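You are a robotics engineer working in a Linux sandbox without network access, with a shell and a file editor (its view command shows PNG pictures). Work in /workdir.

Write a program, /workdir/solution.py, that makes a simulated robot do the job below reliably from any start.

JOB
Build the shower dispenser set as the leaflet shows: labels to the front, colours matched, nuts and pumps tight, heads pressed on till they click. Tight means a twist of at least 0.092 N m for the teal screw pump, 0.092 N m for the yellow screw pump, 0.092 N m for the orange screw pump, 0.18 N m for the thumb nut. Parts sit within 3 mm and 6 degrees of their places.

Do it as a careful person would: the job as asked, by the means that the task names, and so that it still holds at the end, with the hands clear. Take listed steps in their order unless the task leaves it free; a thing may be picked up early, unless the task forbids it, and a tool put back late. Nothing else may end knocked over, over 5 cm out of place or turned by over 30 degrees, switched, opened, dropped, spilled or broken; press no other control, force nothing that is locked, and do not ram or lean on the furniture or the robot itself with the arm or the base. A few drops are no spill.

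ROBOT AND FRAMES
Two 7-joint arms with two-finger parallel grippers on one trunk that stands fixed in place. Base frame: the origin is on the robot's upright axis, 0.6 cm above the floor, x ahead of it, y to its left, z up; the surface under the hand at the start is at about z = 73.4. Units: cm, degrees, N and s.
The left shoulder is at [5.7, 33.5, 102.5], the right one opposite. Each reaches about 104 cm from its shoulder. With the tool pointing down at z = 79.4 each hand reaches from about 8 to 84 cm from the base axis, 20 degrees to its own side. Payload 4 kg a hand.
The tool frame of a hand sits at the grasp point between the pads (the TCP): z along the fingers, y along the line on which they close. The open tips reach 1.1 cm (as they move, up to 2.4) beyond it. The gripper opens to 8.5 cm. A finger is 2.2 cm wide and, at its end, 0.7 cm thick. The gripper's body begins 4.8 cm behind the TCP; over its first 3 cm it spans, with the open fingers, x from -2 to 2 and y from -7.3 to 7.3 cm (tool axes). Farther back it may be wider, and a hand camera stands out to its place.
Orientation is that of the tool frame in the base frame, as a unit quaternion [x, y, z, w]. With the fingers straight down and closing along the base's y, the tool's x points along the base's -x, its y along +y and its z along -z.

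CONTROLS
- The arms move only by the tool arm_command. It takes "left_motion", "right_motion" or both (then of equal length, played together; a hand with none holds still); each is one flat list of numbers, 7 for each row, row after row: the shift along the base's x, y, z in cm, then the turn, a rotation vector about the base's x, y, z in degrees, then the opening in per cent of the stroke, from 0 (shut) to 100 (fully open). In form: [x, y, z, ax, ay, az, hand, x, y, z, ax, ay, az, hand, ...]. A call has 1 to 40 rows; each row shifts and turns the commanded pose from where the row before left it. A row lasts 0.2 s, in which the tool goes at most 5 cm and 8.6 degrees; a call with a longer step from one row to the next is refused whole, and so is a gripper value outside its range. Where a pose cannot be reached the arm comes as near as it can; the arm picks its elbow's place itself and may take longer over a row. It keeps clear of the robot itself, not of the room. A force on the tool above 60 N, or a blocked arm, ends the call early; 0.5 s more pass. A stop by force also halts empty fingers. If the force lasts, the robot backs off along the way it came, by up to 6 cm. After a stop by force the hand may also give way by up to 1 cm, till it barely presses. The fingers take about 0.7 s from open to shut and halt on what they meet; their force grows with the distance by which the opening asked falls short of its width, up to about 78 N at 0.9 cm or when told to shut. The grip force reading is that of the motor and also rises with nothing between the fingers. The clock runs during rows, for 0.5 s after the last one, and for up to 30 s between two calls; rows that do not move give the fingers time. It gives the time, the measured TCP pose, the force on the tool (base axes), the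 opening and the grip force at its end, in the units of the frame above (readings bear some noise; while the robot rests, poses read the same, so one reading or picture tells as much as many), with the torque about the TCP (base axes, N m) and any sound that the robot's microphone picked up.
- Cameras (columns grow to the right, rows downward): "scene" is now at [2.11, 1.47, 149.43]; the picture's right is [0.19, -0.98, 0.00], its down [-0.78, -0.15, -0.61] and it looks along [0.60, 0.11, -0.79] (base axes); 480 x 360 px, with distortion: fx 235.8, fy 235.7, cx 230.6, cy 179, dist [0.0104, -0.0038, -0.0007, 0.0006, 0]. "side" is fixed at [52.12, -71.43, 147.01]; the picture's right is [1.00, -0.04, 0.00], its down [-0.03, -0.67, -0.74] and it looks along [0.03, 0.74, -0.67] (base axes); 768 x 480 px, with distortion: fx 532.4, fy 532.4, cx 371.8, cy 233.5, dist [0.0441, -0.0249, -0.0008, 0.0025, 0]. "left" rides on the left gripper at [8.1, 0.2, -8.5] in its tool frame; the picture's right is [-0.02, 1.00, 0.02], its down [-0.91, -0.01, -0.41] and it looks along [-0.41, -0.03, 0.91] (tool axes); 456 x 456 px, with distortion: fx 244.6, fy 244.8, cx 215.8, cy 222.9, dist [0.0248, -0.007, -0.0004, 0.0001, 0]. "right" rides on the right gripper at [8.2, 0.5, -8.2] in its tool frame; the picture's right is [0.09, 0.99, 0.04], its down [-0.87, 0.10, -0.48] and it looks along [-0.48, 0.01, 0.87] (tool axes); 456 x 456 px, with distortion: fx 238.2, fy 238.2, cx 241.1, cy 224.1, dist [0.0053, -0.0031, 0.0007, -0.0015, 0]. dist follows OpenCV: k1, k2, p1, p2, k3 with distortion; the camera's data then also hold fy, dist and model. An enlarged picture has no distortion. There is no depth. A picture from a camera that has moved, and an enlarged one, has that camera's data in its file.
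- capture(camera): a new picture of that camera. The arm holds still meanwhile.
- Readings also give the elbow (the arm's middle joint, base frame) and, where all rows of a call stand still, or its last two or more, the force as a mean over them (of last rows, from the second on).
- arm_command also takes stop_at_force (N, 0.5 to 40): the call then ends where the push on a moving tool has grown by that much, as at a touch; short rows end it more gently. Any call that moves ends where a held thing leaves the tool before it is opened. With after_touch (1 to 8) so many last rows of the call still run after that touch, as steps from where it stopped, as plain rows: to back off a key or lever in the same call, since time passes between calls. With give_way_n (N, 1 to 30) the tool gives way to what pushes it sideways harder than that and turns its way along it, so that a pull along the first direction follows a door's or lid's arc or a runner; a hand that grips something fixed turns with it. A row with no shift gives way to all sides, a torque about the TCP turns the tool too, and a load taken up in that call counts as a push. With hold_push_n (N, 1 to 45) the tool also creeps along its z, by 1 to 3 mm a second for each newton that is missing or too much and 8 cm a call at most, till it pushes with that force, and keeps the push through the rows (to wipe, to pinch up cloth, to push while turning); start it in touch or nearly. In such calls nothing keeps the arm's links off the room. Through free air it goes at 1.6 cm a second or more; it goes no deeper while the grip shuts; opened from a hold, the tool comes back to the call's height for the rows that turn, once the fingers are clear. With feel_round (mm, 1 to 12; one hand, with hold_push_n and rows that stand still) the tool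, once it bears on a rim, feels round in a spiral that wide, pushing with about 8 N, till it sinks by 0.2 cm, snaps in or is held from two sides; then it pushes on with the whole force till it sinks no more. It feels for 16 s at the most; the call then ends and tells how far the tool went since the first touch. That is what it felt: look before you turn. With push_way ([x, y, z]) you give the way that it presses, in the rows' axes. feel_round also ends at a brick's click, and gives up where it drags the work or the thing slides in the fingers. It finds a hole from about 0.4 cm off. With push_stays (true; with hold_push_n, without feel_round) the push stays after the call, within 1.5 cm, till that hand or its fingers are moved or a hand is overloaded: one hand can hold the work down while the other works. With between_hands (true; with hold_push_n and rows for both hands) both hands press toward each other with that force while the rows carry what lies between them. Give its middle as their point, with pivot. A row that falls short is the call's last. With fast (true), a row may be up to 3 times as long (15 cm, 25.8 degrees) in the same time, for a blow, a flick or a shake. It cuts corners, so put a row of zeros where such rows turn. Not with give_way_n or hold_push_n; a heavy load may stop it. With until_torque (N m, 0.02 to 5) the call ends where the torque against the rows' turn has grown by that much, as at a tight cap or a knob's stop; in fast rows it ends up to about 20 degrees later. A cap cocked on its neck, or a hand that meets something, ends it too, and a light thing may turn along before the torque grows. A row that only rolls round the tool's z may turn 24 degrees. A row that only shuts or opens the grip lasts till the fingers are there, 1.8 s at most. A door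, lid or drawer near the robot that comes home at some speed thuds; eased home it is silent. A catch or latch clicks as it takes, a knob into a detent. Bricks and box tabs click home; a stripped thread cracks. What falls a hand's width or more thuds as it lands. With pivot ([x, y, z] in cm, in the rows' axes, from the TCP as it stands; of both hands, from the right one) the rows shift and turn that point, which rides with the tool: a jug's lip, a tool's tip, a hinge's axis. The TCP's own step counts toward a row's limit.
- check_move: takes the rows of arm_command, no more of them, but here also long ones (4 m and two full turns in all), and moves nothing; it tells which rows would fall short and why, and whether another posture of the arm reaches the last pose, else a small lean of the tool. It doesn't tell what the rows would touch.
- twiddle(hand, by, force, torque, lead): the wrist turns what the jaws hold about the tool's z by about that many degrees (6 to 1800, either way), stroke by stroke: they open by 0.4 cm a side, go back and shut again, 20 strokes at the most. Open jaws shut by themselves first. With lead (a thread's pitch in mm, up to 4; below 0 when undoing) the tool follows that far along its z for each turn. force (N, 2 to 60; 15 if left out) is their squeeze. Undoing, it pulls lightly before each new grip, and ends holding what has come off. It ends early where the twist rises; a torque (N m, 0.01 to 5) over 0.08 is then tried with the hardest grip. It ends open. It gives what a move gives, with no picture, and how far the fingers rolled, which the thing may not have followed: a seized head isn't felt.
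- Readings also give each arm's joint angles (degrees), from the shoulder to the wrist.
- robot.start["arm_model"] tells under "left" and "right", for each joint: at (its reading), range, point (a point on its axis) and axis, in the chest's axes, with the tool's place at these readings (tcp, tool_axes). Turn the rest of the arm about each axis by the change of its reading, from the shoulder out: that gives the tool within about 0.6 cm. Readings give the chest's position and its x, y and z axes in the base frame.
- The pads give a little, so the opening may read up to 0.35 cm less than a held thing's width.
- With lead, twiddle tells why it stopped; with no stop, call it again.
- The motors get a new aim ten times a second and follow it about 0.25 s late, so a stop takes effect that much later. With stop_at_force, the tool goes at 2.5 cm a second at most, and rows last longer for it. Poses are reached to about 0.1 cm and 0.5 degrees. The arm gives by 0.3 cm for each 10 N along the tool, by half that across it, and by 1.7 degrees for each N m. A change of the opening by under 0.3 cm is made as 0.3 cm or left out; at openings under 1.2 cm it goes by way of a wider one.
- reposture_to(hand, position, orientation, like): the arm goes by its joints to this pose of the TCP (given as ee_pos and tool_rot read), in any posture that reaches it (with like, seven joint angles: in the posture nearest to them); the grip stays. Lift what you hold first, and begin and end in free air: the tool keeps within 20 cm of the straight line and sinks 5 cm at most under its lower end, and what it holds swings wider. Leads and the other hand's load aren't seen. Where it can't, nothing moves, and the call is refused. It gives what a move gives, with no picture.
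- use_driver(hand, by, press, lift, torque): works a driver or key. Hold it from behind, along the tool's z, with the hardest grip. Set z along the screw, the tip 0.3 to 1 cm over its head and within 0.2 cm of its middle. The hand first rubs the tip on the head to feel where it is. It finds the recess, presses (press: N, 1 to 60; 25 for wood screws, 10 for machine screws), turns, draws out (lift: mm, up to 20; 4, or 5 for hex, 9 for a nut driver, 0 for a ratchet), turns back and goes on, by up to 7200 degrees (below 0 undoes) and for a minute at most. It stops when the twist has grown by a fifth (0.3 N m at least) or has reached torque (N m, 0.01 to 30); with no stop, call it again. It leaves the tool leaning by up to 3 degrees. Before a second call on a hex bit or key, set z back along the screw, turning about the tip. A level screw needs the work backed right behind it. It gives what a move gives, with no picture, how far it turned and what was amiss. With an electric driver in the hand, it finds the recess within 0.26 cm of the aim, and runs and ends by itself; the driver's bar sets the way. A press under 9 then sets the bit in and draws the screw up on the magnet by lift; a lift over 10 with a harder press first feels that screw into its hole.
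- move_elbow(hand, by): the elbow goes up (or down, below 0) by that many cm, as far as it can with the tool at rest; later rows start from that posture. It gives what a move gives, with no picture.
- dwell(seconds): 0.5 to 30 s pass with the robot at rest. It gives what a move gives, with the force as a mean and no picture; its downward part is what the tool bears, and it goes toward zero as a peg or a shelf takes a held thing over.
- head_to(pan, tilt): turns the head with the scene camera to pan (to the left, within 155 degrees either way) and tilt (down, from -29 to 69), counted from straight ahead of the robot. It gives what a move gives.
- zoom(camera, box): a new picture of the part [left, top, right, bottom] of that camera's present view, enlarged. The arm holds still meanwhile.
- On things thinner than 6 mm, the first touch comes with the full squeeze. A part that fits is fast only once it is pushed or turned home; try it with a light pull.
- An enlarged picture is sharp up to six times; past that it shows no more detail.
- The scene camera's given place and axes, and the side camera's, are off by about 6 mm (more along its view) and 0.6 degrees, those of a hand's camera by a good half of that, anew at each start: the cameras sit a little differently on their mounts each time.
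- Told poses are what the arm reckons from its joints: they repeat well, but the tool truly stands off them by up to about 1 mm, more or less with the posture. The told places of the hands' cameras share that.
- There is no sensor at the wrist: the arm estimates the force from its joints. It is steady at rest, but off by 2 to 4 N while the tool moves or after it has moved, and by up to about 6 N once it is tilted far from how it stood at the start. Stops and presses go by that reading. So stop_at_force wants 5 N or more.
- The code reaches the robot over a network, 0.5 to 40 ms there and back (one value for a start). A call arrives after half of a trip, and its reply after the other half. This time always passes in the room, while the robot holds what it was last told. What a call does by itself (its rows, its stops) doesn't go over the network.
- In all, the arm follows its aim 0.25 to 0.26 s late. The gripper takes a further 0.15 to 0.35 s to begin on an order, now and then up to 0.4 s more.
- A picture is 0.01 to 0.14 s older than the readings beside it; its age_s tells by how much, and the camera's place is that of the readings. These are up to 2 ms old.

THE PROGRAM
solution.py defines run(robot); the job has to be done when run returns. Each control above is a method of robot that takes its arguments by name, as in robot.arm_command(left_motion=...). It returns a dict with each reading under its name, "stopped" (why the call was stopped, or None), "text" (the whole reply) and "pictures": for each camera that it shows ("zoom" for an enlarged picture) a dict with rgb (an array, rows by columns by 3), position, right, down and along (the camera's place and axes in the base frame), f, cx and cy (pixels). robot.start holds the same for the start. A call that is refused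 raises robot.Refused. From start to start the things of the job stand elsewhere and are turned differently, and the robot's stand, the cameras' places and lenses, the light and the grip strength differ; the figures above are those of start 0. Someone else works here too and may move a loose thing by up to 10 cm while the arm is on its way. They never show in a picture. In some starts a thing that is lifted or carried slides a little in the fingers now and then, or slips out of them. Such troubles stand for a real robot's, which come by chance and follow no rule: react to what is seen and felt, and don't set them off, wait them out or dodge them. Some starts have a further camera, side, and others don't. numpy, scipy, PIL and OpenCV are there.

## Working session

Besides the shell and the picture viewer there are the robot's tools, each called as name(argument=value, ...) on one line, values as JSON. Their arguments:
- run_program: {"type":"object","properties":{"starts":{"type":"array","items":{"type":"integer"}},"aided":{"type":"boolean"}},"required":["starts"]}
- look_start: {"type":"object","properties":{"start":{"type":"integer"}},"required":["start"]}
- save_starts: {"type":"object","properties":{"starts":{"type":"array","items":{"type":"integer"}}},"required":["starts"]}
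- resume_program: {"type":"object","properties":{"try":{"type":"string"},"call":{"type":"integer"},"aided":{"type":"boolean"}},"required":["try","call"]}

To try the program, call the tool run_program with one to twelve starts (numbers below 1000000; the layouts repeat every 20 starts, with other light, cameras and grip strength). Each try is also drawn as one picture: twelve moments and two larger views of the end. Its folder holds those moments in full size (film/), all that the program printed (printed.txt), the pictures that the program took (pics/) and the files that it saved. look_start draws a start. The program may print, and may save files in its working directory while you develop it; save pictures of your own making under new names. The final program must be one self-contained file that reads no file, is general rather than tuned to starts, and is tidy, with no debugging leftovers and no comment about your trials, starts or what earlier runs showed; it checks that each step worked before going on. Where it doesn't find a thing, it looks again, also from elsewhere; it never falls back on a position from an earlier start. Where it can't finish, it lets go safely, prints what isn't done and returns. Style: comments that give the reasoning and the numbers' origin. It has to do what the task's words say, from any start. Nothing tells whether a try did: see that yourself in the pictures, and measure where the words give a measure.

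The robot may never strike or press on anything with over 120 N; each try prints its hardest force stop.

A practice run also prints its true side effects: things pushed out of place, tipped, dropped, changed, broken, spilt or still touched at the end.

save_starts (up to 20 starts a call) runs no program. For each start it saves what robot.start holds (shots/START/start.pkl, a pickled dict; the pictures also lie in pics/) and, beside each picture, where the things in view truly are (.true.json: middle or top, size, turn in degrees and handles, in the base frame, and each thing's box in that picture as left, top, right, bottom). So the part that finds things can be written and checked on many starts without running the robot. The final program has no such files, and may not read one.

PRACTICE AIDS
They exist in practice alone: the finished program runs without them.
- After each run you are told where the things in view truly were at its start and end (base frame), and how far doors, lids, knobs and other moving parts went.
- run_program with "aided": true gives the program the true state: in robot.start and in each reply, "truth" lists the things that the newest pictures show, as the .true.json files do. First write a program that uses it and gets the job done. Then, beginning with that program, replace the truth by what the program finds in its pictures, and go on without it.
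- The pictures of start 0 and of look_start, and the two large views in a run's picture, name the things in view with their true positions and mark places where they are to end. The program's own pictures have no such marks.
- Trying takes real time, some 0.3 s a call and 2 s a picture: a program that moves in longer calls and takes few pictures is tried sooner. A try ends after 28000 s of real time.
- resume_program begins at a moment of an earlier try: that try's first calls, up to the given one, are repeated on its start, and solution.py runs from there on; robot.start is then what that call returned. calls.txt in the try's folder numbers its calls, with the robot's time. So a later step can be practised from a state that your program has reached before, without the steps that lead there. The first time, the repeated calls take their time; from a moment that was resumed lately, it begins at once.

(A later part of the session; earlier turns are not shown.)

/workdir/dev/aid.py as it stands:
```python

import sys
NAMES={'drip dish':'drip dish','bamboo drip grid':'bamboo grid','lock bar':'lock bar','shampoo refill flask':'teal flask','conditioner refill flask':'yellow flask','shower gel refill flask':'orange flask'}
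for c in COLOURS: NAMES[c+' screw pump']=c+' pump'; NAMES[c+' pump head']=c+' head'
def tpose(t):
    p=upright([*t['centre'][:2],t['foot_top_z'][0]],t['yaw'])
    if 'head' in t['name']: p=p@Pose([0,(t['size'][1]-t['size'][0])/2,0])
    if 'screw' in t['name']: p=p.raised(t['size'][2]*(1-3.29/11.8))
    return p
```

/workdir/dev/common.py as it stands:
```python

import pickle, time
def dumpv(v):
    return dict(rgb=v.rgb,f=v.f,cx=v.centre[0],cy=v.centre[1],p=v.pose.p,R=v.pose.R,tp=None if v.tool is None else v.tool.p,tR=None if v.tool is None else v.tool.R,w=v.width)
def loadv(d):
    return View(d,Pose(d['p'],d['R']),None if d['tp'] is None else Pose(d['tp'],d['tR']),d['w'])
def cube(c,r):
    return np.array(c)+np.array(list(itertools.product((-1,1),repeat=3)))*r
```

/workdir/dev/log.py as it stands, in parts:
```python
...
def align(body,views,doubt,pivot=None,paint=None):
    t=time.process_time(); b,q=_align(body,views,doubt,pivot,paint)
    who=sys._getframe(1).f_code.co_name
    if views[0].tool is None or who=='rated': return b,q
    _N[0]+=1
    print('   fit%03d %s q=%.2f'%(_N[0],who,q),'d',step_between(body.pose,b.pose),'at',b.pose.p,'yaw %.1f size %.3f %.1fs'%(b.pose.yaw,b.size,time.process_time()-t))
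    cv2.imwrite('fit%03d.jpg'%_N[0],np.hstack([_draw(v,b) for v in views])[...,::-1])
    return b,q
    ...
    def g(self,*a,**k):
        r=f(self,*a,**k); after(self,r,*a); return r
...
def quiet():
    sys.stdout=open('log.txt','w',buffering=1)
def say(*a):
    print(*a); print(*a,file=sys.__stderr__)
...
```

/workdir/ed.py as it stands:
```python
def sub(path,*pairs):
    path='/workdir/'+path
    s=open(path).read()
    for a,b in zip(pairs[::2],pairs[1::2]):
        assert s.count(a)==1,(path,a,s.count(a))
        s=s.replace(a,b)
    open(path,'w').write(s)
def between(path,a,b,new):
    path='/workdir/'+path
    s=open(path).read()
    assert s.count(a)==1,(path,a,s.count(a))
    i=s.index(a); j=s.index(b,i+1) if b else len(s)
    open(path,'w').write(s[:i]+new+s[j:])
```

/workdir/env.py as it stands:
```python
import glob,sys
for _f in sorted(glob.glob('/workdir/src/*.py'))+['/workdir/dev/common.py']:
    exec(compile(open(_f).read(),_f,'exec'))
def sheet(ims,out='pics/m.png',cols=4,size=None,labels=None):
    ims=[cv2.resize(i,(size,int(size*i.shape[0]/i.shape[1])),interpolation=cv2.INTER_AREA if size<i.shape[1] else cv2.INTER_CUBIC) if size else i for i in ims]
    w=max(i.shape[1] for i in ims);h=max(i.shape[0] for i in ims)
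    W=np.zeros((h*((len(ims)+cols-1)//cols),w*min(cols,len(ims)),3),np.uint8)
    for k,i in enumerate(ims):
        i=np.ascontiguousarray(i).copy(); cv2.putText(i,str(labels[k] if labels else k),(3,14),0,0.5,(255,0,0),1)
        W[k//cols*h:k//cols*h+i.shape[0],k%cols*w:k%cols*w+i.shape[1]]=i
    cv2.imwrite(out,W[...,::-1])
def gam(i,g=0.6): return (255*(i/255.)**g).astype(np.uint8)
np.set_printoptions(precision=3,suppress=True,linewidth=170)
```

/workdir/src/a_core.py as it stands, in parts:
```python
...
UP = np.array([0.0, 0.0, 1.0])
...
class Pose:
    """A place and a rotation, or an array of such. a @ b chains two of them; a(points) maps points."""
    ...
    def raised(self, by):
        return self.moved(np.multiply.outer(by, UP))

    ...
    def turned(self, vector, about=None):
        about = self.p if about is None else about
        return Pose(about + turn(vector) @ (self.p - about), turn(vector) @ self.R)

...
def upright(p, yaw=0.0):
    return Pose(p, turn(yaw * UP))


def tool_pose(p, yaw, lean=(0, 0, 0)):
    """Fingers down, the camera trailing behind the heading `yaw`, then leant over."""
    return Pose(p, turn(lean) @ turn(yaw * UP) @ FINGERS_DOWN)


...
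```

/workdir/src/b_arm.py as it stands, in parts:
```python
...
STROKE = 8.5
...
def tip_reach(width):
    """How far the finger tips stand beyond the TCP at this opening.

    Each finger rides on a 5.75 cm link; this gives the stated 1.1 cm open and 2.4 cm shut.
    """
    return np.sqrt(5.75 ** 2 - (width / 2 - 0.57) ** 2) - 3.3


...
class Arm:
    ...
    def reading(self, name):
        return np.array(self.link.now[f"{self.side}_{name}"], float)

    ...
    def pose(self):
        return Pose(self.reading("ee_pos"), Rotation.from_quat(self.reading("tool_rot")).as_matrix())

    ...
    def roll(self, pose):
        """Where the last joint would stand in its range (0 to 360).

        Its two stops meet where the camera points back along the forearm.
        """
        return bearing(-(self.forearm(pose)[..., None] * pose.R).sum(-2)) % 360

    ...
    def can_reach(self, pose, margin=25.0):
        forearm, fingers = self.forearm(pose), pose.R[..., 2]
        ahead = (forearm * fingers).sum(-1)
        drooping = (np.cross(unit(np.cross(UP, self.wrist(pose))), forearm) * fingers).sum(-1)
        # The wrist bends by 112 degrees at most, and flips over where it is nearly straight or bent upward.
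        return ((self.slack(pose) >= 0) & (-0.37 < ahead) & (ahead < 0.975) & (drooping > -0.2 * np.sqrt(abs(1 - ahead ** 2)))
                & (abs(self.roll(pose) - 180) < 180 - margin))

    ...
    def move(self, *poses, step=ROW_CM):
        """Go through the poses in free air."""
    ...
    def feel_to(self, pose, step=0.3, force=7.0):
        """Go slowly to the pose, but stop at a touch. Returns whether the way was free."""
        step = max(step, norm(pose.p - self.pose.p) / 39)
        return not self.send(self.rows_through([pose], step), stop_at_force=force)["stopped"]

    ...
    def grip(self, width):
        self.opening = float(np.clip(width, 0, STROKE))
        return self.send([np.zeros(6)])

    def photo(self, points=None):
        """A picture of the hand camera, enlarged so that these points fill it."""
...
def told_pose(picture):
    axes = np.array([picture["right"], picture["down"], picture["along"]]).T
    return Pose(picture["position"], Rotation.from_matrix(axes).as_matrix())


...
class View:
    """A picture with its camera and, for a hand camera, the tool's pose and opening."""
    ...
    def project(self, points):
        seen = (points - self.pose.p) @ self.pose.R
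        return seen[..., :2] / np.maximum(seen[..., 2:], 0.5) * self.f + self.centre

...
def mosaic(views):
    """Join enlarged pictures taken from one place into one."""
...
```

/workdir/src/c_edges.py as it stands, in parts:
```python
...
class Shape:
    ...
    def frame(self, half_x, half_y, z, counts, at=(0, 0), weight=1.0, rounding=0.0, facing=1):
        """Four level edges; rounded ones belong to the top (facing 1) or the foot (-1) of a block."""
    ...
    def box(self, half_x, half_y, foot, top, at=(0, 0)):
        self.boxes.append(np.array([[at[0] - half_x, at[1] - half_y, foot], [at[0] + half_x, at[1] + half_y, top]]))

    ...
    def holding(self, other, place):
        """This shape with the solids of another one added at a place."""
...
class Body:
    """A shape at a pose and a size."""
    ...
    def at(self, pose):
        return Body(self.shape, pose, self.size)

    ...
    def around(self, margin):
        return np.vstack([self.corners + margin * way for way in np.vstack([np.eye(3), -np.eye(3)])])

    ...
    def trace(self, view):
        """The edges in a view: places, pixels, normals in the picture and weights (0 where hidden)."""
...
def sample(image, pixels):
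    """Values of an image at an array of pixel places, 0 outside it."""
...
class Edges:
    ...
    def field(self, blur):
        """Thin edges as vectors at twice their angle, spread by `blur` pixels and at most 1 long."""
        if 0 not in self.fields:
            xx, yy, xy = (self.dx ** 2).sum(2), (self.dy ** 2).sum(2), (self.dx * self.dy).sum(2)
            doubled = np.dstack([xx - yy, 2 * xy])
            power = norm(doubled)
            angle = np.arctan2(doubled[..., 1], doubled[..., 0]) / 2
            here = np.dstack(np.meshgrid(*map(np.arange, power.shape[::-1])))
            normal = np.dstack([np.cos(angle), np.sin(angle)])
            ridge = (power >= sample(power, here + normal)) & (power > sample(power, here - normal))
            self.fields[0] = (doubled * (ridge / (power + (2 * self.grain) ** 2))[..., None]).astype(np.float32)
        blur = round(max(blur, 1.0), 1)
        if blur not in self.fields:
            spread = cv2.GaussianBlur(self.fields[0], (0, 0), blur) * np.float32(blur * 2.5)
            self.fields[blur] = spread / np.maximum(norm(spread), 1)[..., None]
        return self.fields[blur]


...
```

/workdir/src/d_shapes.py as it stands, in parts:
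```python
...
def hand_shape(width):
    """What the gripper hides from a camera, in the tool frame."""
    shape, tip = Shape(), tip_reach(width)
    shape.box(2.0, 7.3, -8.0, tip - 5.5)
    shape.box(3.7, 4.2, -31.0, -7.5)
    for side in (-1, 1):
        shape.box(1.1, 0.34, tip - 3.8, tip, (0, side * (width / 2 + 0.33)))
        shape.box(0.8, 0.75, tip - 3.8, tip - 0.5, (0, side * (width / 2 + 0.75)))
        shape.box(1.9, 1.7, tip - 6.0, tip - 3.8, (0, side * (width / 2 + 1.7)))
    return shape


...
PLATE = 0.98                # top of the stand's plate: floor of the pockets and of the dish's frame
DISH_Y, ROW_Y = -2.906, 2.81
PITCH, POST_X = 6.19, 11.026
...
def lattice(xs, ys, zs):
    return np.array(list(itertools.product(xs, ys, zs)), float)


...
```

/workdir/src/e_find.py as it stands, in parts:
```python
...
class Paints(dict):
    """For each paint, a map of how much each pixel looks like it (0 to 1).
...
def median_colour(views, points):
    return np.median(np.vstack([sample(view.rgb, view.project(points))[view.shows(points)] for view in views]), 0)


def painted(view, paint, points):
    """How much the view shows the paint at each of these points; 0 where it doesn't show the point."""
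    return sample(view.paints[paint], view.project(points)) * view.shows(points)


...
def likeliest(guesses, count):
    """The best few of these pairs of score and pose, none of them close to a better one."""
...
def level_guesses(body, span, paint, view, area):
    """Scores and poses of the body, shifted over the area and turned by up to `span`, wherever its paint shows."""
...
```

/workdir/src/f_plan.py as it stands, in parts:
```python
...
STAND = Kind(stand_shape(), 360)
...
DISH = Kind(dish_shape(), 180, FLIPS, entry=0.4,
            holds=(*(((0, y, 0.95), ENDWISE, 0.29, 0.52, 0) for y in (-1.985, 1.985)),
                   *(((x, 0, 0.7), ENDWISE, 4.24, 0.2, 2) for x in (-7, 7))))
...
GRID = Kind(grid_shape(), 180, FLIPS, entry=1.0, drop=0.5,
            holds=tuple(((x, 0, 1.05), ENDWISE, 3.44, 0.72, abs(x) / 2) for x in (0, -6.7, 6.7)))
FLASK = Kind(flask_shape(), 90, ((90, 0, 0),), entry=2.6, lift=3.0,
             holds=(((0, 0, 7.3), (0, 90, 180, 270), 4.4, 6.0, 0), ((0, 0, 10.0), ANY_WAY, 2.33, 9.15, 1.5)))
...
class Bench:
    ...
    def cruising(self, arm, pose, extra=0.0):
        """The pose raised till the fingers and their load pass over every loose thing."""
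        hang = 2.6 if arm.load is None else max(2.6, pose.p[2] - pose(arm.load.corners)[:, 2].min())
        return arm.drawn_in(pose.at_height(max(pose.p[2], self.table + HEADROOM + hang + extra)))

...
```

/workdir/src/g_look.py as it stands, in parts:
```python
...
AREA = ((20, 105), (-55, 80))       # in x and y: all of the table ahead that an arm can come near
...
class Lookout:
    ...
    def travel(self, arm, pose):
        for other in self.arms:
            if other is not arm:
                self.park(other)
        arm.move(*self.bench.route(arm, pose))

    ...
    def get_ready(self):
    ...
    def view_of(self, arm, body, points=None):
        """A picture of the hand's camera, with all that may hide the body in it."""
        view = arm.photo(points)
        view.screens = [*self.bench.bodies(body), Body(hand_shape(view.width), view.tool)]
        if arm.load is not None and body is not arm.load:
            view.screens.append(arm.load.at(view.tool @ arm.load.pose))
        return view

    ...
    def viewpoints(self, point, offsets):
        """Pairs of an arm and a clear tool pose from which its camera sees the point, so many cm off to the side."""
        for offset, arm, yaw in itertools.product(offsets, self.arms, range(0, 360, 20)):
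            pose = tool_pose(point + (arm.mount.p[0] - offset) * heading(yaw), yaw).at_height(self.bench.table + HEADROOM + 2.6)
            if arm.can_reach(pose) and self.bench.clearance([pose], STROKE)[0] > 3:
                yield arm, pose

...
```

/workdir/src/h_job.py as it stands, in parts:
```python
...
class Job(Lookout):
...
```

View /workdir/pics/m.png

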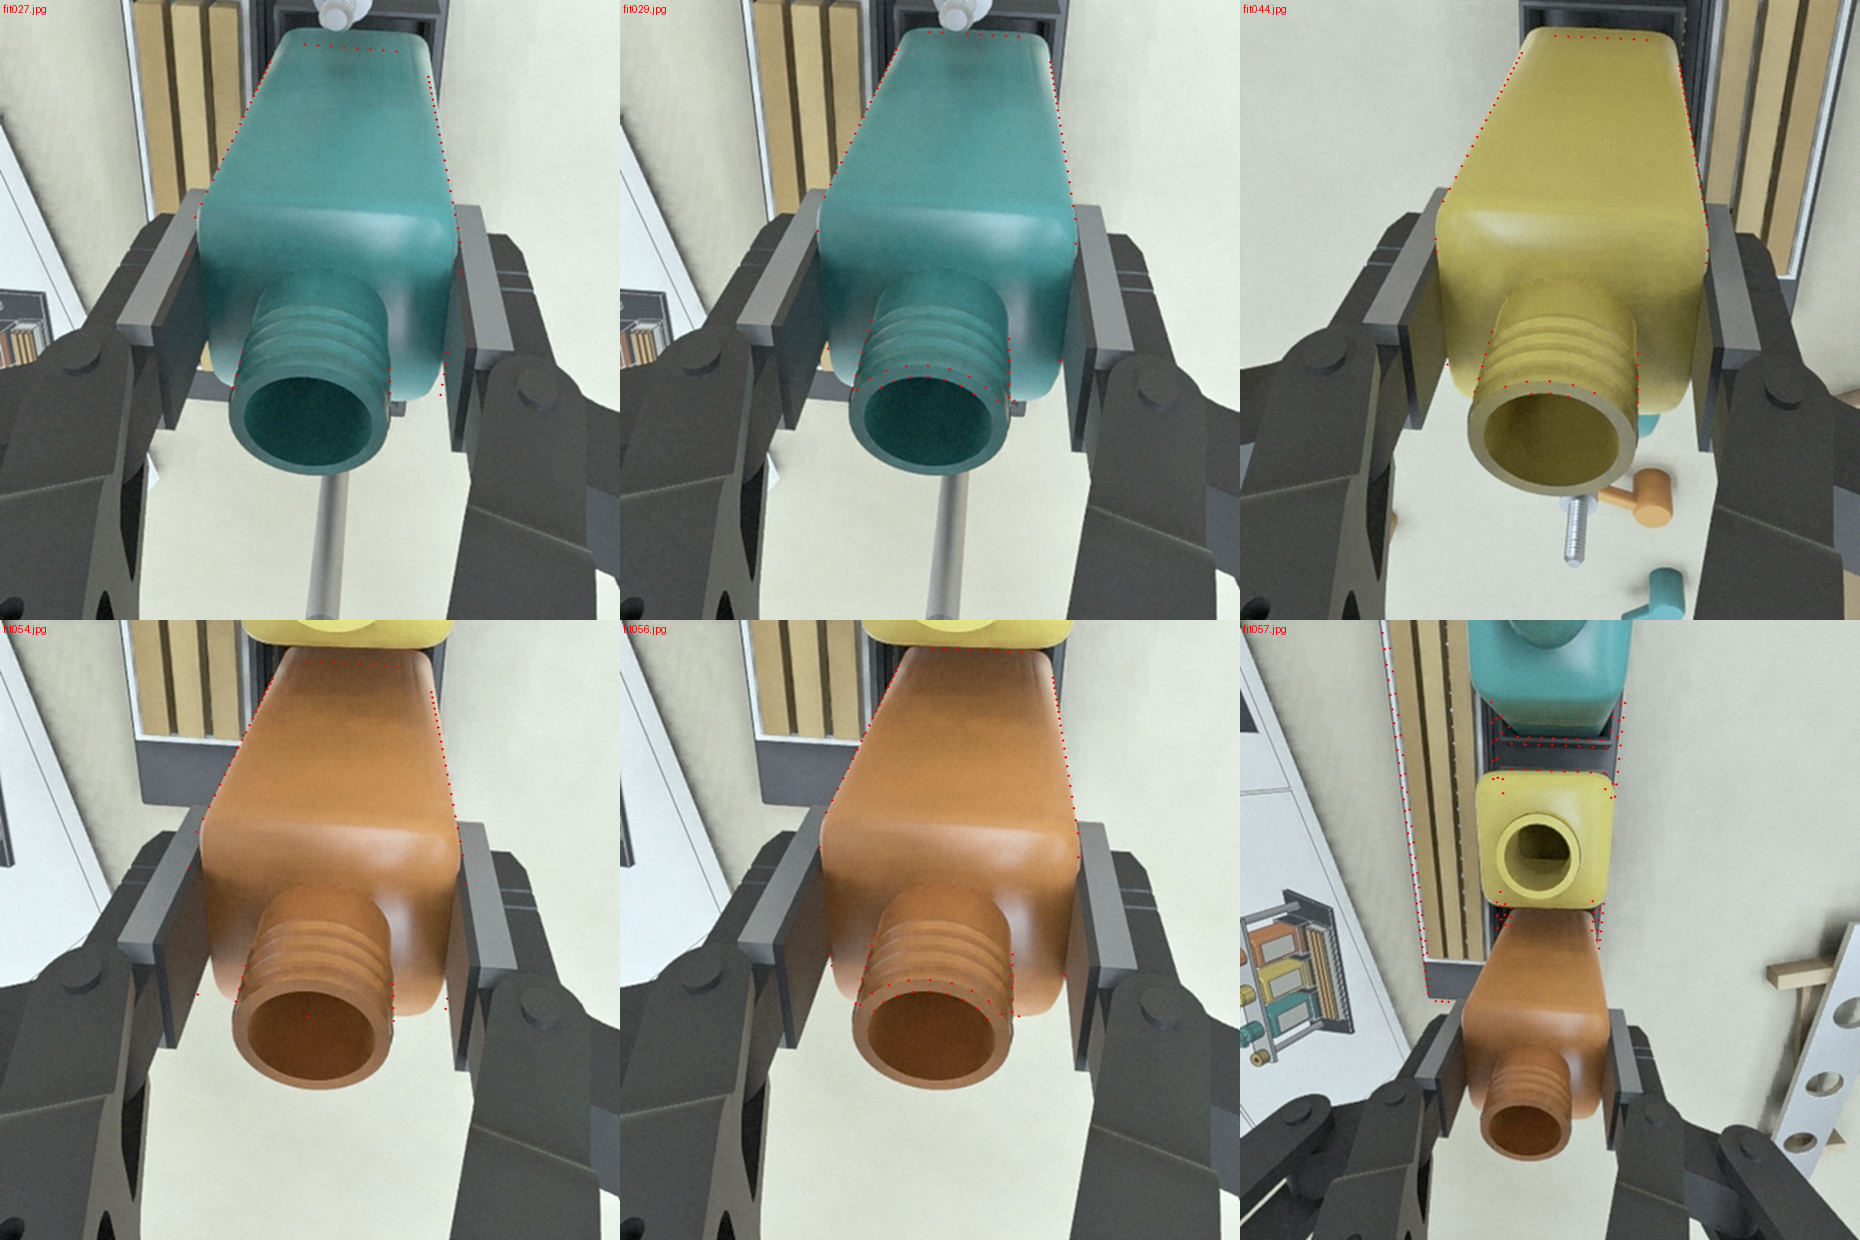

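```bash
cd /workdir && python - <<'E'
from ed import *
sub('src/c_edges.py','''        blur = round(max(blur, 1.0), 1)
''','''        blur = 1.25 ** round(np.log(max(blur, 1.0)) / np.log(1.25))     # few steps, as each is kept
''')
sub('src/d_shapes.py','''    shape.box(2.0, 7.3, -8.0, tip - 5.5)
    shape.box(3.7, 4.2, -31.0, -7.5)
''','''''','''shape.box(1.9, 1.7, tip - 6.0, tip - 3.8,''','''shape.box(1.9, 1.7, -8.0, tip - 3.8,''','"""What the gripper hides from a camera, in the tool frame."""','"""What the fingers and their links hide from the hand\'s camera, in the tool frame."""')
E
cat > dev/cap3.py <<'E'
def run(robot):
    quiet(); job=Job(robot); job.get_ready(); b=job.bench; st=b.stand; out=dict(truth=[t for t in robot.start['truth'] if 'stand' in t['name']],stand=(st.pose.p,st.pose.R,st.size),arms={})
    for arm in job.arms:
        width=arm.width
        pads=[arm.photo(arm.pose(lattice((-1.7, 1.7), side * (width / 2 + np.array([-0.7, 1.3])), tip_reach(width) + np.array([-4.3, 0.5])))) for side in (-1, 1)]
        vs=[]
        for off in (17,2):
            poses=[p for a,p in job.viewpoints(st.pose.p,(off,)) if a is arm]
            poses.sort(key=lambda p:arm.roll(p)*(1 if off==17 else -1))
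            for k in (np.linspace(0,len(poses)-1,4).round().astype(int) if poses else []):
                job.travel(arm,poses[k])
                vs.append((off,float(arm.roll(poses[k])),dumpv(job.view_of(arm,st,st.around(0.5)))))
        # touch
        tool=tool_pose(st([0,DISH_Y,PLATE])+ (2.4+2)*UP, st.pose.yaw)
        tool=min([tool,tool.turned(180*UP)],key=lambda p:abs(arm.roll(p)-180))
        z=None
        if arm.can_reach(tool):
            job.travel(arm,b.cruising(arm,tool)); arm.grip(0); arm.move(tool); arm.feel_to(tool.raised(-3),0.12,7); z=(arm.pose.p[2],arm.width,arm.reading('contact_force'))
            arm.move(b.cruising(arm,tool)); arm.grip(STROKE)
        out['arms'][arm.side]=dict(corr=(arm.correction.p,arm.correction.R),pads=[dumpv(v) for v in pads],views=vs,touch=z)
    pickle.dump(out,open('cap3.pkl','wb'))
    import resource; say('rss',resource.getrusage(resource.RUSAGE_SELF).ru_maxrss/1e3)
E
./mk cap3
```

```text
(no output)
```

run_program(starts=[1,2,23,29,32,35], aided=true)

```text
start 1: the program ran to its end; ended at 141 s after 73 calls; force stops 0; side effects: none; picture: runs/018_start1/film.png
truly, at the start (base frame, cm): dispenser stand middle [49.0, 5.4, 79.3], turned 8.0 degrees; shampoo refill flask middle [30.9, 37.6, 78.9], turned -152.0 degrees; conditioner refill flask middle [28.2, 5.9, 78.9], turned 53.0 degrees; shower gel refill flask middle [70.6, 42.3, 78.9], turned 24.0 degrees; lock bar middle [40.3, 41.0, 74.3], turned -59.0 degrees; drip dish middle [41.2, 20.6, 73.9], turned -179.0 degrees; bamboo drip grid middle [31.0, -12.9, 73.9], turned 88.0 degrees; thumb nut middle [45.8, -15.7, 73.8], turned -103.0 degrees; thumb nut middle [38.4, -24.3, 73.8], turned 107.0 degrees; teal screw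 pump middle [59.2, -28.8, 80.9], turned -79.0 degrees; yellow screw pump middle [56.8, -22.7, 80.9], turned -179.0 degrees; orange screw pump middle [54.4, -16.7, 80.9], turned -104.0 degrees; teal pump head middle [48.0, -24.6, 74.2], turned -125.0 degrees; yellow pump head middle [39.7, -6.9, 74.2], turned -70.0 degrees; orange pump head middle [37.1, -15.9, 74.2], turned 52.0 degrees; pump rack middle [56.8, -22.7, 78.4], turned -68.0 degrees
truly, at the end (base frame, cm): dispenser stand middle [49.0, 5.4, 79.3], turned 8.0 degrees; shampoo refill flask middle [30.9, 37.6, 78.9], turned -152.0 degrees; conditioner refill flask middle [28.2, 5.9, 78.9], turned 53.0 degrees; shower gel refill flask middle [70.6, 42.3, 78.9], turned 24.0 degrees; lock bar middle [40.3, 41.0, 74.3], turned -59.0 degrees; drip dish middle [41.2, 20.6, 73.9], turned -179.0 degrees; bamboo drip grid middle [31.0, -12.9, 73.9], turned 88.0 degrees; thumb nut middle [45.8, -15.7, 73.8], turned -103.0 degrees; thumb nut middle [38.4, -24.3, 73.8], turned 107.0 degrees; teal screw pump middle [59.2, -28.8, 80.9], turned -79.0 degrees; yellow screw pump middle [56.8, -22.7, 80.9], turned -179.0 degrees; orange screw pump middle [54.4, -16.7, 80.9], turned -104.0 degrees; teal pump head middle [48.0, -24.6, 74.2], turned -125.0 degrees; yellow pump head middle [39.7, -6.9, 74.2], turned -70.0 degrees; orange pump head middle [37.1, -15.9, 74.2], turned 52.0 degrees; pump rack middle [56.8, -22.7, 78.4], turned -68.0 degrees
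rss 465.548

start 2: the program ran to its end; ended at 144 s after 73 calls; force stops 0; side effects: none; picture: runs/018_start2/film.png
truly, at the start (base frame, cm): dispenser stand middle [54.9, 2.4, 80.1], turned 82.0 degrees; shampoo refill flask middle [72.8, 27.1, 79.7], turned -34.0 degrees; conditioner refill flask middle [71.6, 43.1, 79.7], turned -1.0 degrees; shower gel refill flask middle [41.0, 42.8, 79.7], turned -102.0 degrees; lock bar middle [34.1, 21.9, 76.1], turned 86.0 degrees; drip dish middle [38.9, -3.2, 75.0], turned -104.0 degrees; bamboo drip grid middle [43.7, 25.0, 75.0], turned 108.0 degrees; thumb nut middle [37.0, -17.8, 74.9], turned -96.0 degrees; thumb nut middle [35.6, -26.0, 74.9], turned -122.0 degrees; teal screw pump middle [60.6, -20.1, 81.6], turned 39.0 degrees; yellow screw pump middle [65.2, -31.6, 81.6], turned 5.0 degrees; orange screw pump middle [62.9, -25.8, 81.6], turned 146.0 degrees; teal pump head middle [51.3, -32.6, 75.3], turned -56.0 degrees; yellow pump head middle [50.5, -15.6, 75.3], turned -42.0 degrees; orange pump head middle [51.0, -22.5, 75.3], turned -117.0 degrees; lock bar rest middle [34.5, 21.4, 75.1], turned 98.0 degrees
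truly, at the end (base frame, cm): dispenser stand middle [54.9, 2.4, 80.1], turned 82.0 degrees; shampoo refill flask middle [72.8, 27.1, 79.7], turned -34.0 degrees; conditioner refill flask middle [71.6, 43.1, 79.7], turned -1.0 degrees; shower gel refill flask middle [41.0, 42.8, 79.7], turned -102.0 degrees; lock bar middle [34.1, 21.9, 76.1], turned 86.0 degrees; drip dish middle [38.9, -3.2, 75.0], turned -104.0 degrees; bamboo drip grid middle [43.7, 25.0, 75.0], turned 108.0 degrees; thumb nut middle [37.0, -17.8, 74.9], turned -96.0 degrees; thumb nut middle [35.6, -26.0, 74.9], turned -122.0 degrees; teal screw pump middle [60.6, -20.1, 81.6], turned 39.0 degrees; yellow screw pump middle [65.2, -31.6, 81.6], turned 5.0 degrees; orange screw pump middle [62.9, -25.8, 81.6], turned 146.0 degrees; teal pump head middle [51.3, -32.6, 75.3], turned -56.0 degrees; yellow pump head middle [50.5, -15.6, 75.3], turned -42.0 degrees; orange pump head middle [51.0, -22.5, 75.3], turned -117.0 degrees; leaflet middle [75.7, 0.1, 87.7], turned -86.0 degrees
rss 463.056

start 23: the program ran to its end; ended at 149 s after 74 calls; force stops 0; side effects: none; picture: runs/018_start23/film.png
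truly, at the start (base frame, cm): dispenser stand middle [57.5, -5.4, 80.5], turned -64.0 degrees; shampoo refill flask middle [59.4, 19.7, 80.2], turned 67.0 degrees; conditioner refill flask middle [65.9, 17.5, 80.2], turned -103.0 degrees; shower gel refill flask middle [64.2, 33.7, 80.2], turned 73.0 degrees; lock bar middle [50.8, 23.1, 76.3], turned -94.0 degrees; drip dish middle [39.9, 15.4, 75.4], turned 112.0 degrees; bamboo drip grid middle [41.2, -8.3, 75.4], turned 71.0 degrees; thumb nut middle [37.9, -29.9, 75.3], turned -43.0 degrees; thumb nut middle [49.8, -23.6, 75.3], turned -108.0 degrees; teal screw pump middle [62.1, -36.9, 82.0], turned -172.0 degrees; yellow screw pump middle [60.4, -42.8, 82.0], turned 95.0 degrees; orange screw pump middle [63.9, -30.9, 82.0], turned -81.0 degrees; teal pump head middle [39.9, -39.7, 75.7], turned -167.0 degrees; yellow pump head middle [49.0, -42.9, 75.7], turned -38.0 degrees; orange pump head middle [44.8, -21.4, 75.7], turned 84.0 degrees; pump rack middle [62.1, -36.9, 79.7], turned -106.0 degrees
truly, at the end (base frame, cm): dispenser stand middle [57.5, -5.4, 80.5], turned -64.0 degrees; shampoo refill flask middle [59.4, 19.7, 80.2], turned 67.0 degrees; conditioner refill flask middle [65.9, 17.5, 80.2], turned -103.0 degrees; shower gel refill flask middle [64.2, 33.7, 80.2], turned 73.0 degrees; lock bar middle [50.8, 23.1, 76.3], turned -94.0 degrees; drip dish middle [39.9, 15.4, 75.4], turned 112.0 degrees; bamboo drip grid middle [41.2, -8.3, 75.4], turned 71.0 degrees; thumb nut middle [37.9, -29.9, 75.3], turned -43.0 degrees; thumb nut middle [49.8, -23.6, 75.3], turned -108.0 degrees; teal screw pump middle [62.1, -36.9, 82.0], turned -172.0 degrees; yellow screw pump middle [60.4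, -42.8, 82.0], turned 95.0 degrees; orange screw pump middle [63.9, -30.9, 82.0], turned -81.0 degrees; teal pump head middle [39.9, -39.7, 75.7], turned -167.0 degrees; yellow pump head middle [49.0, -42.9, 75.7], turned -38.0 degrees; orange pump head middle [44.8, -21.4, 75.7], turned 84.0 degrees; leaflet middle [82.3, -14.4, 88.4], turned -89.0 degrees
rss 450.744

start 29: the program ran to its end; ended at 149 s after 74 calls; force stops 0; side effects: none; picture: runs/018_start29/film.png
truly, at the start (base frame, cm): dispenser stand middle [57.2, -4.6, 80.0], turned -93.0 degrees; shampoo refill flask middle [70.5, -5.8, 79.6], turned -135.0 degrees; conditioner refill flask middle [68.1, 10.4, 79.6], turned -158.0 degrees; shower gel refill flask middle [74.3, 29.0, 79.6], turned -1.0 degrees; lock bar middle [40.9, 7.2, 75.6], turned -107.0 degrees; drip dish middle [57.5, 21.0, 74.6], turned 110.0 degrees; bamboo drip grid middle [38.8, -15.4, 74.6], turned -169.0 degrees; thumb nut middle [51.9, -42.5, 74.5], turned 86.0 degrees; thumb nut middle [41.0, -26.5, 74.5], turned 164.0 degrees; teal screw pump middle [64.8, -30.8, 81.6], turned -124.0 degrees; yellow screw pump middle [60.1, -43.1, 81.6], turned 91.0 degrees; orange screw pump middle [62.5, -36.9, 81.6], turned 162.0 degrees; teal pump head middle [33.2, -42.3, 74.8], turned -2.0 degrees; yellow pump head middle [39.3, -35.2, 74.8], turned -147.0 degrees; orange pump head middle [53.1, -30.8, 74.8], turned -59.0 degrees; lock bar rest middle [40.6, 7.4, 74.6], turned -103.0 degrees
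truly, at the end (base frame, cm): dispenser stand middle [57.2, -4.6, 80.0], turned -93.0 degrees; shampoo refill flask middle [70.5, -5.8, 79.6], turned -135.0 degrees; conditioner refill flask middle [68.1, 10.4, 79.6], turned -158.0 degrees; shower gel refill flask middle [74.3, 29.0, 79.6], turned -1.0 degrees; lock bar middle [40.9, 7.2, 75.6], turned -107.0 degrees; drip dish middle [57.5, 21.0, 74.6], turned 110.0 degrees; bamboo drip grid middle [38.8, -15.4, 74.6], turned -169.0 degrees; thumb nut middle [51.9, -42.5, 74.5], turned 86.0 degrees; thumb nut middle [41.0, -26.5, 74.5], turned 164.0 degrees; teal screw pump middle [64.8, -30.8, 81.6], turned -124.0 degrees; yellow screw pump middle [60.1, -43.1, 81.6], turned 91.0 degrees; orange screw pump middle [62.5, -36.9, 81.6], turned 162.0 degrees; teal pump head middle [33.2, -42.3, 74.8], turned -2.0 degrees; yellow pump head middle [39.3, -35.2, 74.8], turned -147.0 degrees; orange pump head middle [53.1, -30.8, 74.8], turned -59.0 degrees; lock bar rest middle [40.6, 7.4, 74.6], turned -103.0 degrees
rss 466.204

start 32: the program crashed; ended at 12 s after 15 calls; force stops 0; side effects: none; picture: runs/018_start32/film.png
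truly, at the start (base frame, cm): dispenser stand middle [61.6, 7.6, 80.1], turned -93.0 degrees; shampoo refill flask middle [56.3, 48.4, 79.8], turned 157.0 degrees; conditioner refill flask middle [67.7, 29.6, 79.8], turned 5.0 degrees; shower gel refill flask middle [41.3, 20.1, 79.8], turned -172.0 degrees; lock bar middle [48.2, 39.5, 76.2], turned 108.0 degrees; drip dish middle [43.8, 5.6, 75.2], turned -123.0 degrees; bamboo drip grid middle [38.3, -17.5, 75.2], turned 97.0 degrees; thumb nut middle [45.0, -13.4, 75.1], turned -105.0 degrees; thumb nut middle [56.1, -20.7, 75.1], turned 162.0 degrees; teal screw pump middle [68.3, -20.0, 81.6], turned 52.0 degrees; yellow screw pump middle [69.6, -14.2, 81.6], turned -88.0 degrees; orange screw pump middle [67.0, -25.9, 81.6], turned 90.0 degrees; teal pump head middle [44.0, -9.1, 75.5], turned -61.0 degrees; yellow pump head middle [54.6, -25.3, 75.5], turned -93.0 degrees; orange pump head middle [45.6, -23.8, 75.5], turned 142.0 degrees; pump rack middle [68.3, -20.0, 79.3], turned -103.0 degrees
truly, at the end (base frame, cm): dispenser stand middle [61.6, 7.6, 80.1], turned -93.0 degrees; shampoo refill flask middle [56.3, 48.4, 79.8], turned 157.0 degrees; conditioner refill flask middle [67.7, 29.6, 79.8], turned 5.0 degrees; shower gel refill flask middle [41.3, 20.1, 79.8], turned -172.0 degrees; lock bar middle [48.2, 39.5, 76.2], turned 108.0 degrees; drip dish middle [43.8, 5.6, 75.2], turned -123.0 degrees; bamboo drip grid middle [38.3, -17.5, 75.2], turned 97.0 degrees; thumb nut middle [45.0, -13.4, 75.1], turned -105.0 degrees; thumb nut middle [56.1, -20.7, 75.1], turned 162.0 degrees; teal screw pump middle [68.3, -20.0, 81.6], turned 52.0 degrees; yellow screw pump middle [69.6, -14.2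, 81.6], turned -88.0 degrees; orange screw pump middle [67.0, -25.9, 81.6], turned 90.0 degrees; teal pump head middle [44.0, -9.1, 75.5], turned -61.0 degrees; yellow pump head middle [54.6, -25.3, 75.5], turned -93.0 degrees; orange pump head middle [45.6, -23.8, 75.5], turned 142.0 degrees
Traceback (most recent call last):
  File "solution.py", line 2002, in run
    quiet(); job=Job(robot); job.get_ready(); b=job.bench; st=b.stand; out=dict(truth=[t for t in robot.start['truth'] if 'stand' in t['name']],stand=(st.pose.p,st.pose.R,st.size),arms={})
                             ~~~~~~~~~~~~~^^
  File "solution.py", line 1358, in get_ready
    self.survey()
    ~~~~~~~~~~~^^
  File "solution.py", line 1930, in g
    r=f(self,*a,**k); after(self,r,*a); return r
  File "solution.py", line 1453, in survey
    raise Setback("the stand or the leaflet is not in sight")
<run_path>.Setback: the stand or the leaflet is not in sight

start 35: the program ran to its end; ended at 137 s after 73 calls; force stops 0; side effects: none; picture: runs/018_start35/film.png
truly, at the start (base frame, cm): dispenser stand middle [52.5, 21.1, 78.8], turned -70.0 degrees; shampoo refill flask middle [56.4, 42.5, 78.5], turned 180.0 degrees; conditioner refill flask middle [63.6, 31.4, 78.5], turned 171.0 degrees; shower gel refill flask middle [73.9, 65.4, 78.5], turned 75.0 degrees; lock bar middle [42.4, 55.6, 74.7], turned 105.0 degrees; drip dish middle [33.1, 30.6, 73.8], turned -64.0 degrees; bamboo drip grid middle [38.2, 13.6, 73.8], turned -3.0 degrees; thumb nut middle [36.5, -8.3, 73.7], turned -58.0 degrees; thumb nut middle [45.3, -13.2, 73.7], turned -57.0 degrees; teal screw pump middle [65.6, -2.8, 80.3], turned -110.0 degrees; yellow screw pump middle [66.2, -9.0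, 80.3], turned -42.0 degrees; orange screw pump middle [66.8, -15.1, 80.3], turned 116.0 degrees; teal pump head middle [40.4, -5.4, 74.0], turned 124.0 degrees; yellow pump head middle [39.9, 5.5, 74.0], turned -91.0 degrees; orange pump head middle [59.2, -12.6, 74.0], turned 84.0 degrees; pump rack middle [66.2, -9.0, 78.0], turned -84.0 degrees
truly, at the end (base frame, cm): dispenser stand middle [52.5, 21.1, 78.8], turned -70.0 degrees; shampoo refill flask middle [56.4, 42.5, 78.5], turned 180.0 degrees; conditioner refill flask middle [63.6, 31.4, 78.5], turned 171.0 degrees; shower gel refill flask middle [73.9, 65.4, 78.5], turned 75.0 degrees; lock bar middle [42.4, 55.6, 74.7], turned 105.0 degrees; drip dish middle [33.1, 30.6, 73.8], turned -64.0 degrees; bamboo drip grid middle [38.2, 13.6, 73.8], turned -3.0 degrees; thumb nut middle [36.5, -8.3, 73.7], turned -58.0 degrees; thumb nut middle [45.3, -13.2, 73.7], turned -57.0 degrees; teal screw pump middle [65.6, -2.8, 80.3], turned -110.0 degrees; yellow screw pump middle [66.2, -9.0, 80.3], turned -42.0 degrees; orange screw pump middle [66.8, -15.1, 80.3], turned 116.0 degrees; teal pump head middle [40.4, -5.4, 74.0], turned 124.0 degrees; yellow pump head middle [39.9, 5.5, 74.0], turned -91.0 degrees; orange pump head middle [59.2, -12.6, 74.0], turned 84.0 degrees; leaflet middle [83.4, 11.9, 85.7], turned -77.0 degrees
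rss 471.508
```

```bash
cd /workdir && cat >> env.py <<'E'
import json,os
def pic(path):
    d=json.load(open(path.replace('.png','.json'))); d['rgb']=cv2.imread(path)[...,::-1].copy(); return d
def over_from(folder,first):
    ps=[pic(f'{folder}/pics/{k:03d}_zoom.png') for k in range(first,first+6)]
    v=mosaic([View(p,told_pose(p)) for p in ps])
    v.paints=Paints(v.rgb, median_colour([v], lattice(range(45, 80, 2), range(-25, 50, 2), [74.0])))
    return v
def draw(v,*bs,k=None):
    k=k or (2 if v.rgb.shape[1]<700 else 1)
    im=cv2.resize((255*(v.rgb/255.)**0.75).astype(np.uint8),None,fx=k,fy=k,interpolation=cv2.INTER_CUBIC)
    for b in bs:
        if b is None: continue
        _,pix,_,w=b.trace(v)
        for p in pix[w>0]: cv2.circle(im,tuple(int(x) for x in np.round(((p+.5)*k-.5)*16)),10*k,(255,0,0),-1,cv2.LINE_AA,4)
    return im
E
cat runs/018_start32/pics/011_zoom.json; ls runs/018_start32/pics; grep -n -A7 head_to runs/017_start2/calls.txt | sed -n 9,18p; cat t12.py | head -50
```

```text
{"position": [2.15, 1.37, 149.46], "right": [0.174, -0.9847, 0.0], "down": [-0.7763, -0.1372, -0.6152], "along": [0.6058, 0.1071, -0.7883], "f": 601.7, "cx": 723.7, "cy": 359.1, "age_s": 0.124}000_left.json
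000_left.png
000_right.json
000_right.png
000_scene.json
000_scene.png
000_side.json
000_side.png
002_zoom.json
002_zoom.png
003_zoom.json
003_zoom.png
005_zoom.json
005_zoom.png
006_zoom.json
006_zoom.png
011_zoom.json
011_zoom.png
012_zoom.json
012_zoom.png
013_zoom.json
013_zoom.png
014_zoom.json
014_zoom.png
015_zoom.json
015_zoom.png
016_zoom.json
016_zoom.png
--
286:286 426.9 s head_to
287-287 426.9 s zoom
288-288 427.0 s zoom
289-289 427.0 s zoom
290-290 427.0 s zoom
291-291 427.1 s zoom
292-292 427.1 s zoom
293-293 437.1 s arm_command
294:294 438.1 s head_to
from env import *
exec(open('dev/aid.py').read())
import sys
AREA=((20,105),(-55,80))
def draw(v,bodies):
    im=v.rgb.copy(); v=copy.copy(v)
    for b in bodies:
        v.screens=[o for o in bodies if o is not b]
        _,pix,_,w=b.trace(v)
        for p in pix[w>0]: cv2.circle(im,tuple(int(x) for x in np.round(p*16)),12,(255,0,0),-1,cv2.LINE_AA,4)
    return im
ims=[]
for f in sorted(glob.glob(sys.argv[1])):
    d=pickle.load(open(f,'rb')); V=mosaic([loadv(x) for x in d['over']])
    T=list({(t['name'],tuple(t['centre'])):t for t in d['truth']}.values())
    st=[t for t in T if 'stand' in t['name']][0]; size=st['size'][0]/25.14; z=st['foot_top_z'][0]
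    V.paints=Paints(V,lattice(range(45,80,2),range(-25,50,2),[74]))
    t0=time.time()
    b,q=locate([(Body(stand_shape(),Pose([0,0,74]),1.02),360)],'black',V,AREA,[1.5,1.5,0,0,0,8,.08])
    print(f,'stand %.2f'%q,step_between(tpose(st),b.pose)[[0,1,5]],'%.3f'%(b.size/size),'%.1fs'%(time.time()-t0))
    true=Body(stand_shape(),tpose(st),size)
    b,q=align(true,[V],[2.5,2.5,1.5,0,0,2,0]); V.pose=true.pose@b.pose.inv()@V.pose
    V.screens=[true]; out=[]
    def find(name,shape,period,paint,lies=[(0,0,0)],doubt=[1.2,1.2,0,0,0,12,0],up=0,sz=size,y0=0):
        t0=time.time(); DBG.clear()
        b,q=locate([(Body(shape,Pose(R=turn(y0*UP)@turn(l)),sz).put_on(z+up),period) for l in lies],paint,V,AREA,doubt)
        if b is None: out.append(name+' NONE'); return
        V.screens=V.screens+[b]
        if name=='leaflet': out.append('%.2f'%b.size)
        c=[step_between(tpose(t),b.pose) for t in T if NAMES.get(t['name'],t['name'])==name]
        e=min(c,key=lambda e:norm(e[:2])) if c else np.zeros(6)
        ey=wrap(e[5],90 if 'flask' in name else period or 1)
        out.append('%s %.2f/%.2f%s'%(name.split()[0][0]+name.split()[-1][:2],q,max([x[0] for x in DBG if norm(x[2]-b.pose.p)>1.5],default=0),' BAD' if norm(e[:2])>1.5 or abs(ey)>10 else ''))
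    find('leaflet',leaflet_shape(),120,'white',[(59,0,0)],[3,3,0,0,0,8,.09],sz=1.06,y0=-150)
    find('carton',carton_shape(),360,'purple',[(0,0,0),(0,90,0),(0,-90,0),(-90,0,0)],[2,2,0,0,0,12,.05],sz=1)
    for c in COLOURS: find(c+' flask',FLASK.shape,90,c)
    find('pump rack',rack_shape(),180,'wood')
    for c in COLOURS: find(c+' pump',PUMP.shape,0,c,up=size*(RACK_TOP-TUBE)+.45)
    find('bamboo grid',GRID.shape,180,'wood')
    find('drip dish',DISH.shape,180,'white')
    find('lock bar',BAR.shape,180,'grey',up=1.4,doubt=[1.2,1.2,.3,3,3,8,0])
    for c in COLOURS: find(c+' head',HEAD.shape,360,c)
    for c in range(2): find('thumb nut',NUT.shape,0,'brass')
    print('   ',' '.join(out).replace('0.','.')); ims.append(draw(V,V.screens))
sheet(ims[:4],'pics/m.png',2,1000); sheet(ims[4:10],'pics/m2.png',2,1000)
```

```bash
cd /workdir && cat > t14.py <<'E'
from env import *
ims=[]
for folder,first,held in (('runs/018_start32',11,0),('runs/017_start2',288,1)):
    v=over_from(folder,first)
    shape=STAND.shape
    if held:
        for k,p in ((DISH,(0,DISH_Y,PLATE)),(GRID,(0,DISH_Y,PLATE+.38)),(FLASK,(-PITCH,ROW_Y,PLATE)),(FLASK,(0,ROW_Y,PLATE))): shape=shape.holding(k.shape,np.array(p))
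    st=Body(shape,Pose(74*UP),1.02)
    gs=sorted(level_guesses(st,360,'black',v,AREA),key=lambda g:-g[0])
    print([round(float(g[0]),2) for g in gs[:5]])
    res=[]
    for p in likeliest(gs,5):
        b,sh=align(st.at(p),[v],[1.5,1.5,0,0,0,8,.08],paint='black'); print(b.pose.p,b.pose.yaw,sh,painted(v,'black',b(b.shape.core)).mean()); res.append(b)
    ims+= [draw(v,*res[:2]),np.dstack([(v.paints['black']*255).astype(np.uint8)]*3)]
    true=Body(STAND.shape,upright([61.6,7.6,74.5],-93) if not held else upright([54.3,2.1,74.3],84))
    print(sample(v.paints.hsv,v.project(true(true.shape.core)))[::3])
sheet(ims,'pics/m.png',2,950)
E
python t14.py
```

```text
[0.72, 0.71, 0.71, 0.7, 0.69]
[ 29.06  -52.016  74.   ] -83.41932829496987 0.1956068420117909 0.97040063
[ 29.449 -52.454  74.   ] 96.73397317901629 0.14677072645925185 0.97945356
[21.867 64.354 74.   ] 74.76463306857082 0.16133608342931322 0.85844433
[ 34.452 -55.6    74.   ] 122.39036731549929 0.14246064945335565 0.9738169
[ 27.939 -40.391  74.   ] 95.23421113642983 0.22524974223726477 0.8894556
[[ 54.365   0.123   0.373]
 [ 53.057   0.131   0.386]
 [143.111   0.062   0.293]
 [132.905   0.039   0.206]
 [144.28    0.047   0.273]
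 [143.921   0.05    0.303]
 [153.33    0.049   0.27 ]]Traceback (most recent call last):
  File "/workdir/t14.py", line 4, in <module>
    v=over_from(folder,first)
  File "/workdir/env.py", line 18, in over_from
    ps=[pic(f'{folder}/pics/{k:03d}_zoom.png') for k in range(first,first+6)]
        ~~~^^^^^^^^^^^^^^^^^^^^^^^^^^^^^^^^^^^
  File "/workdir/env.py", line 16, in pic
    d=json.load(open(path.replace('.png','.json'))); d['rgb']=cv2.imread(path)[...,::-1].copy(); return d
                ~~~~^^^^^^^^^^^^^^^^^^^^^^^^^^^^^^
FileNotFoundError: [Errno 2] No such file or directory: 'runs/017_start2/pics/288_zoom.json'
```

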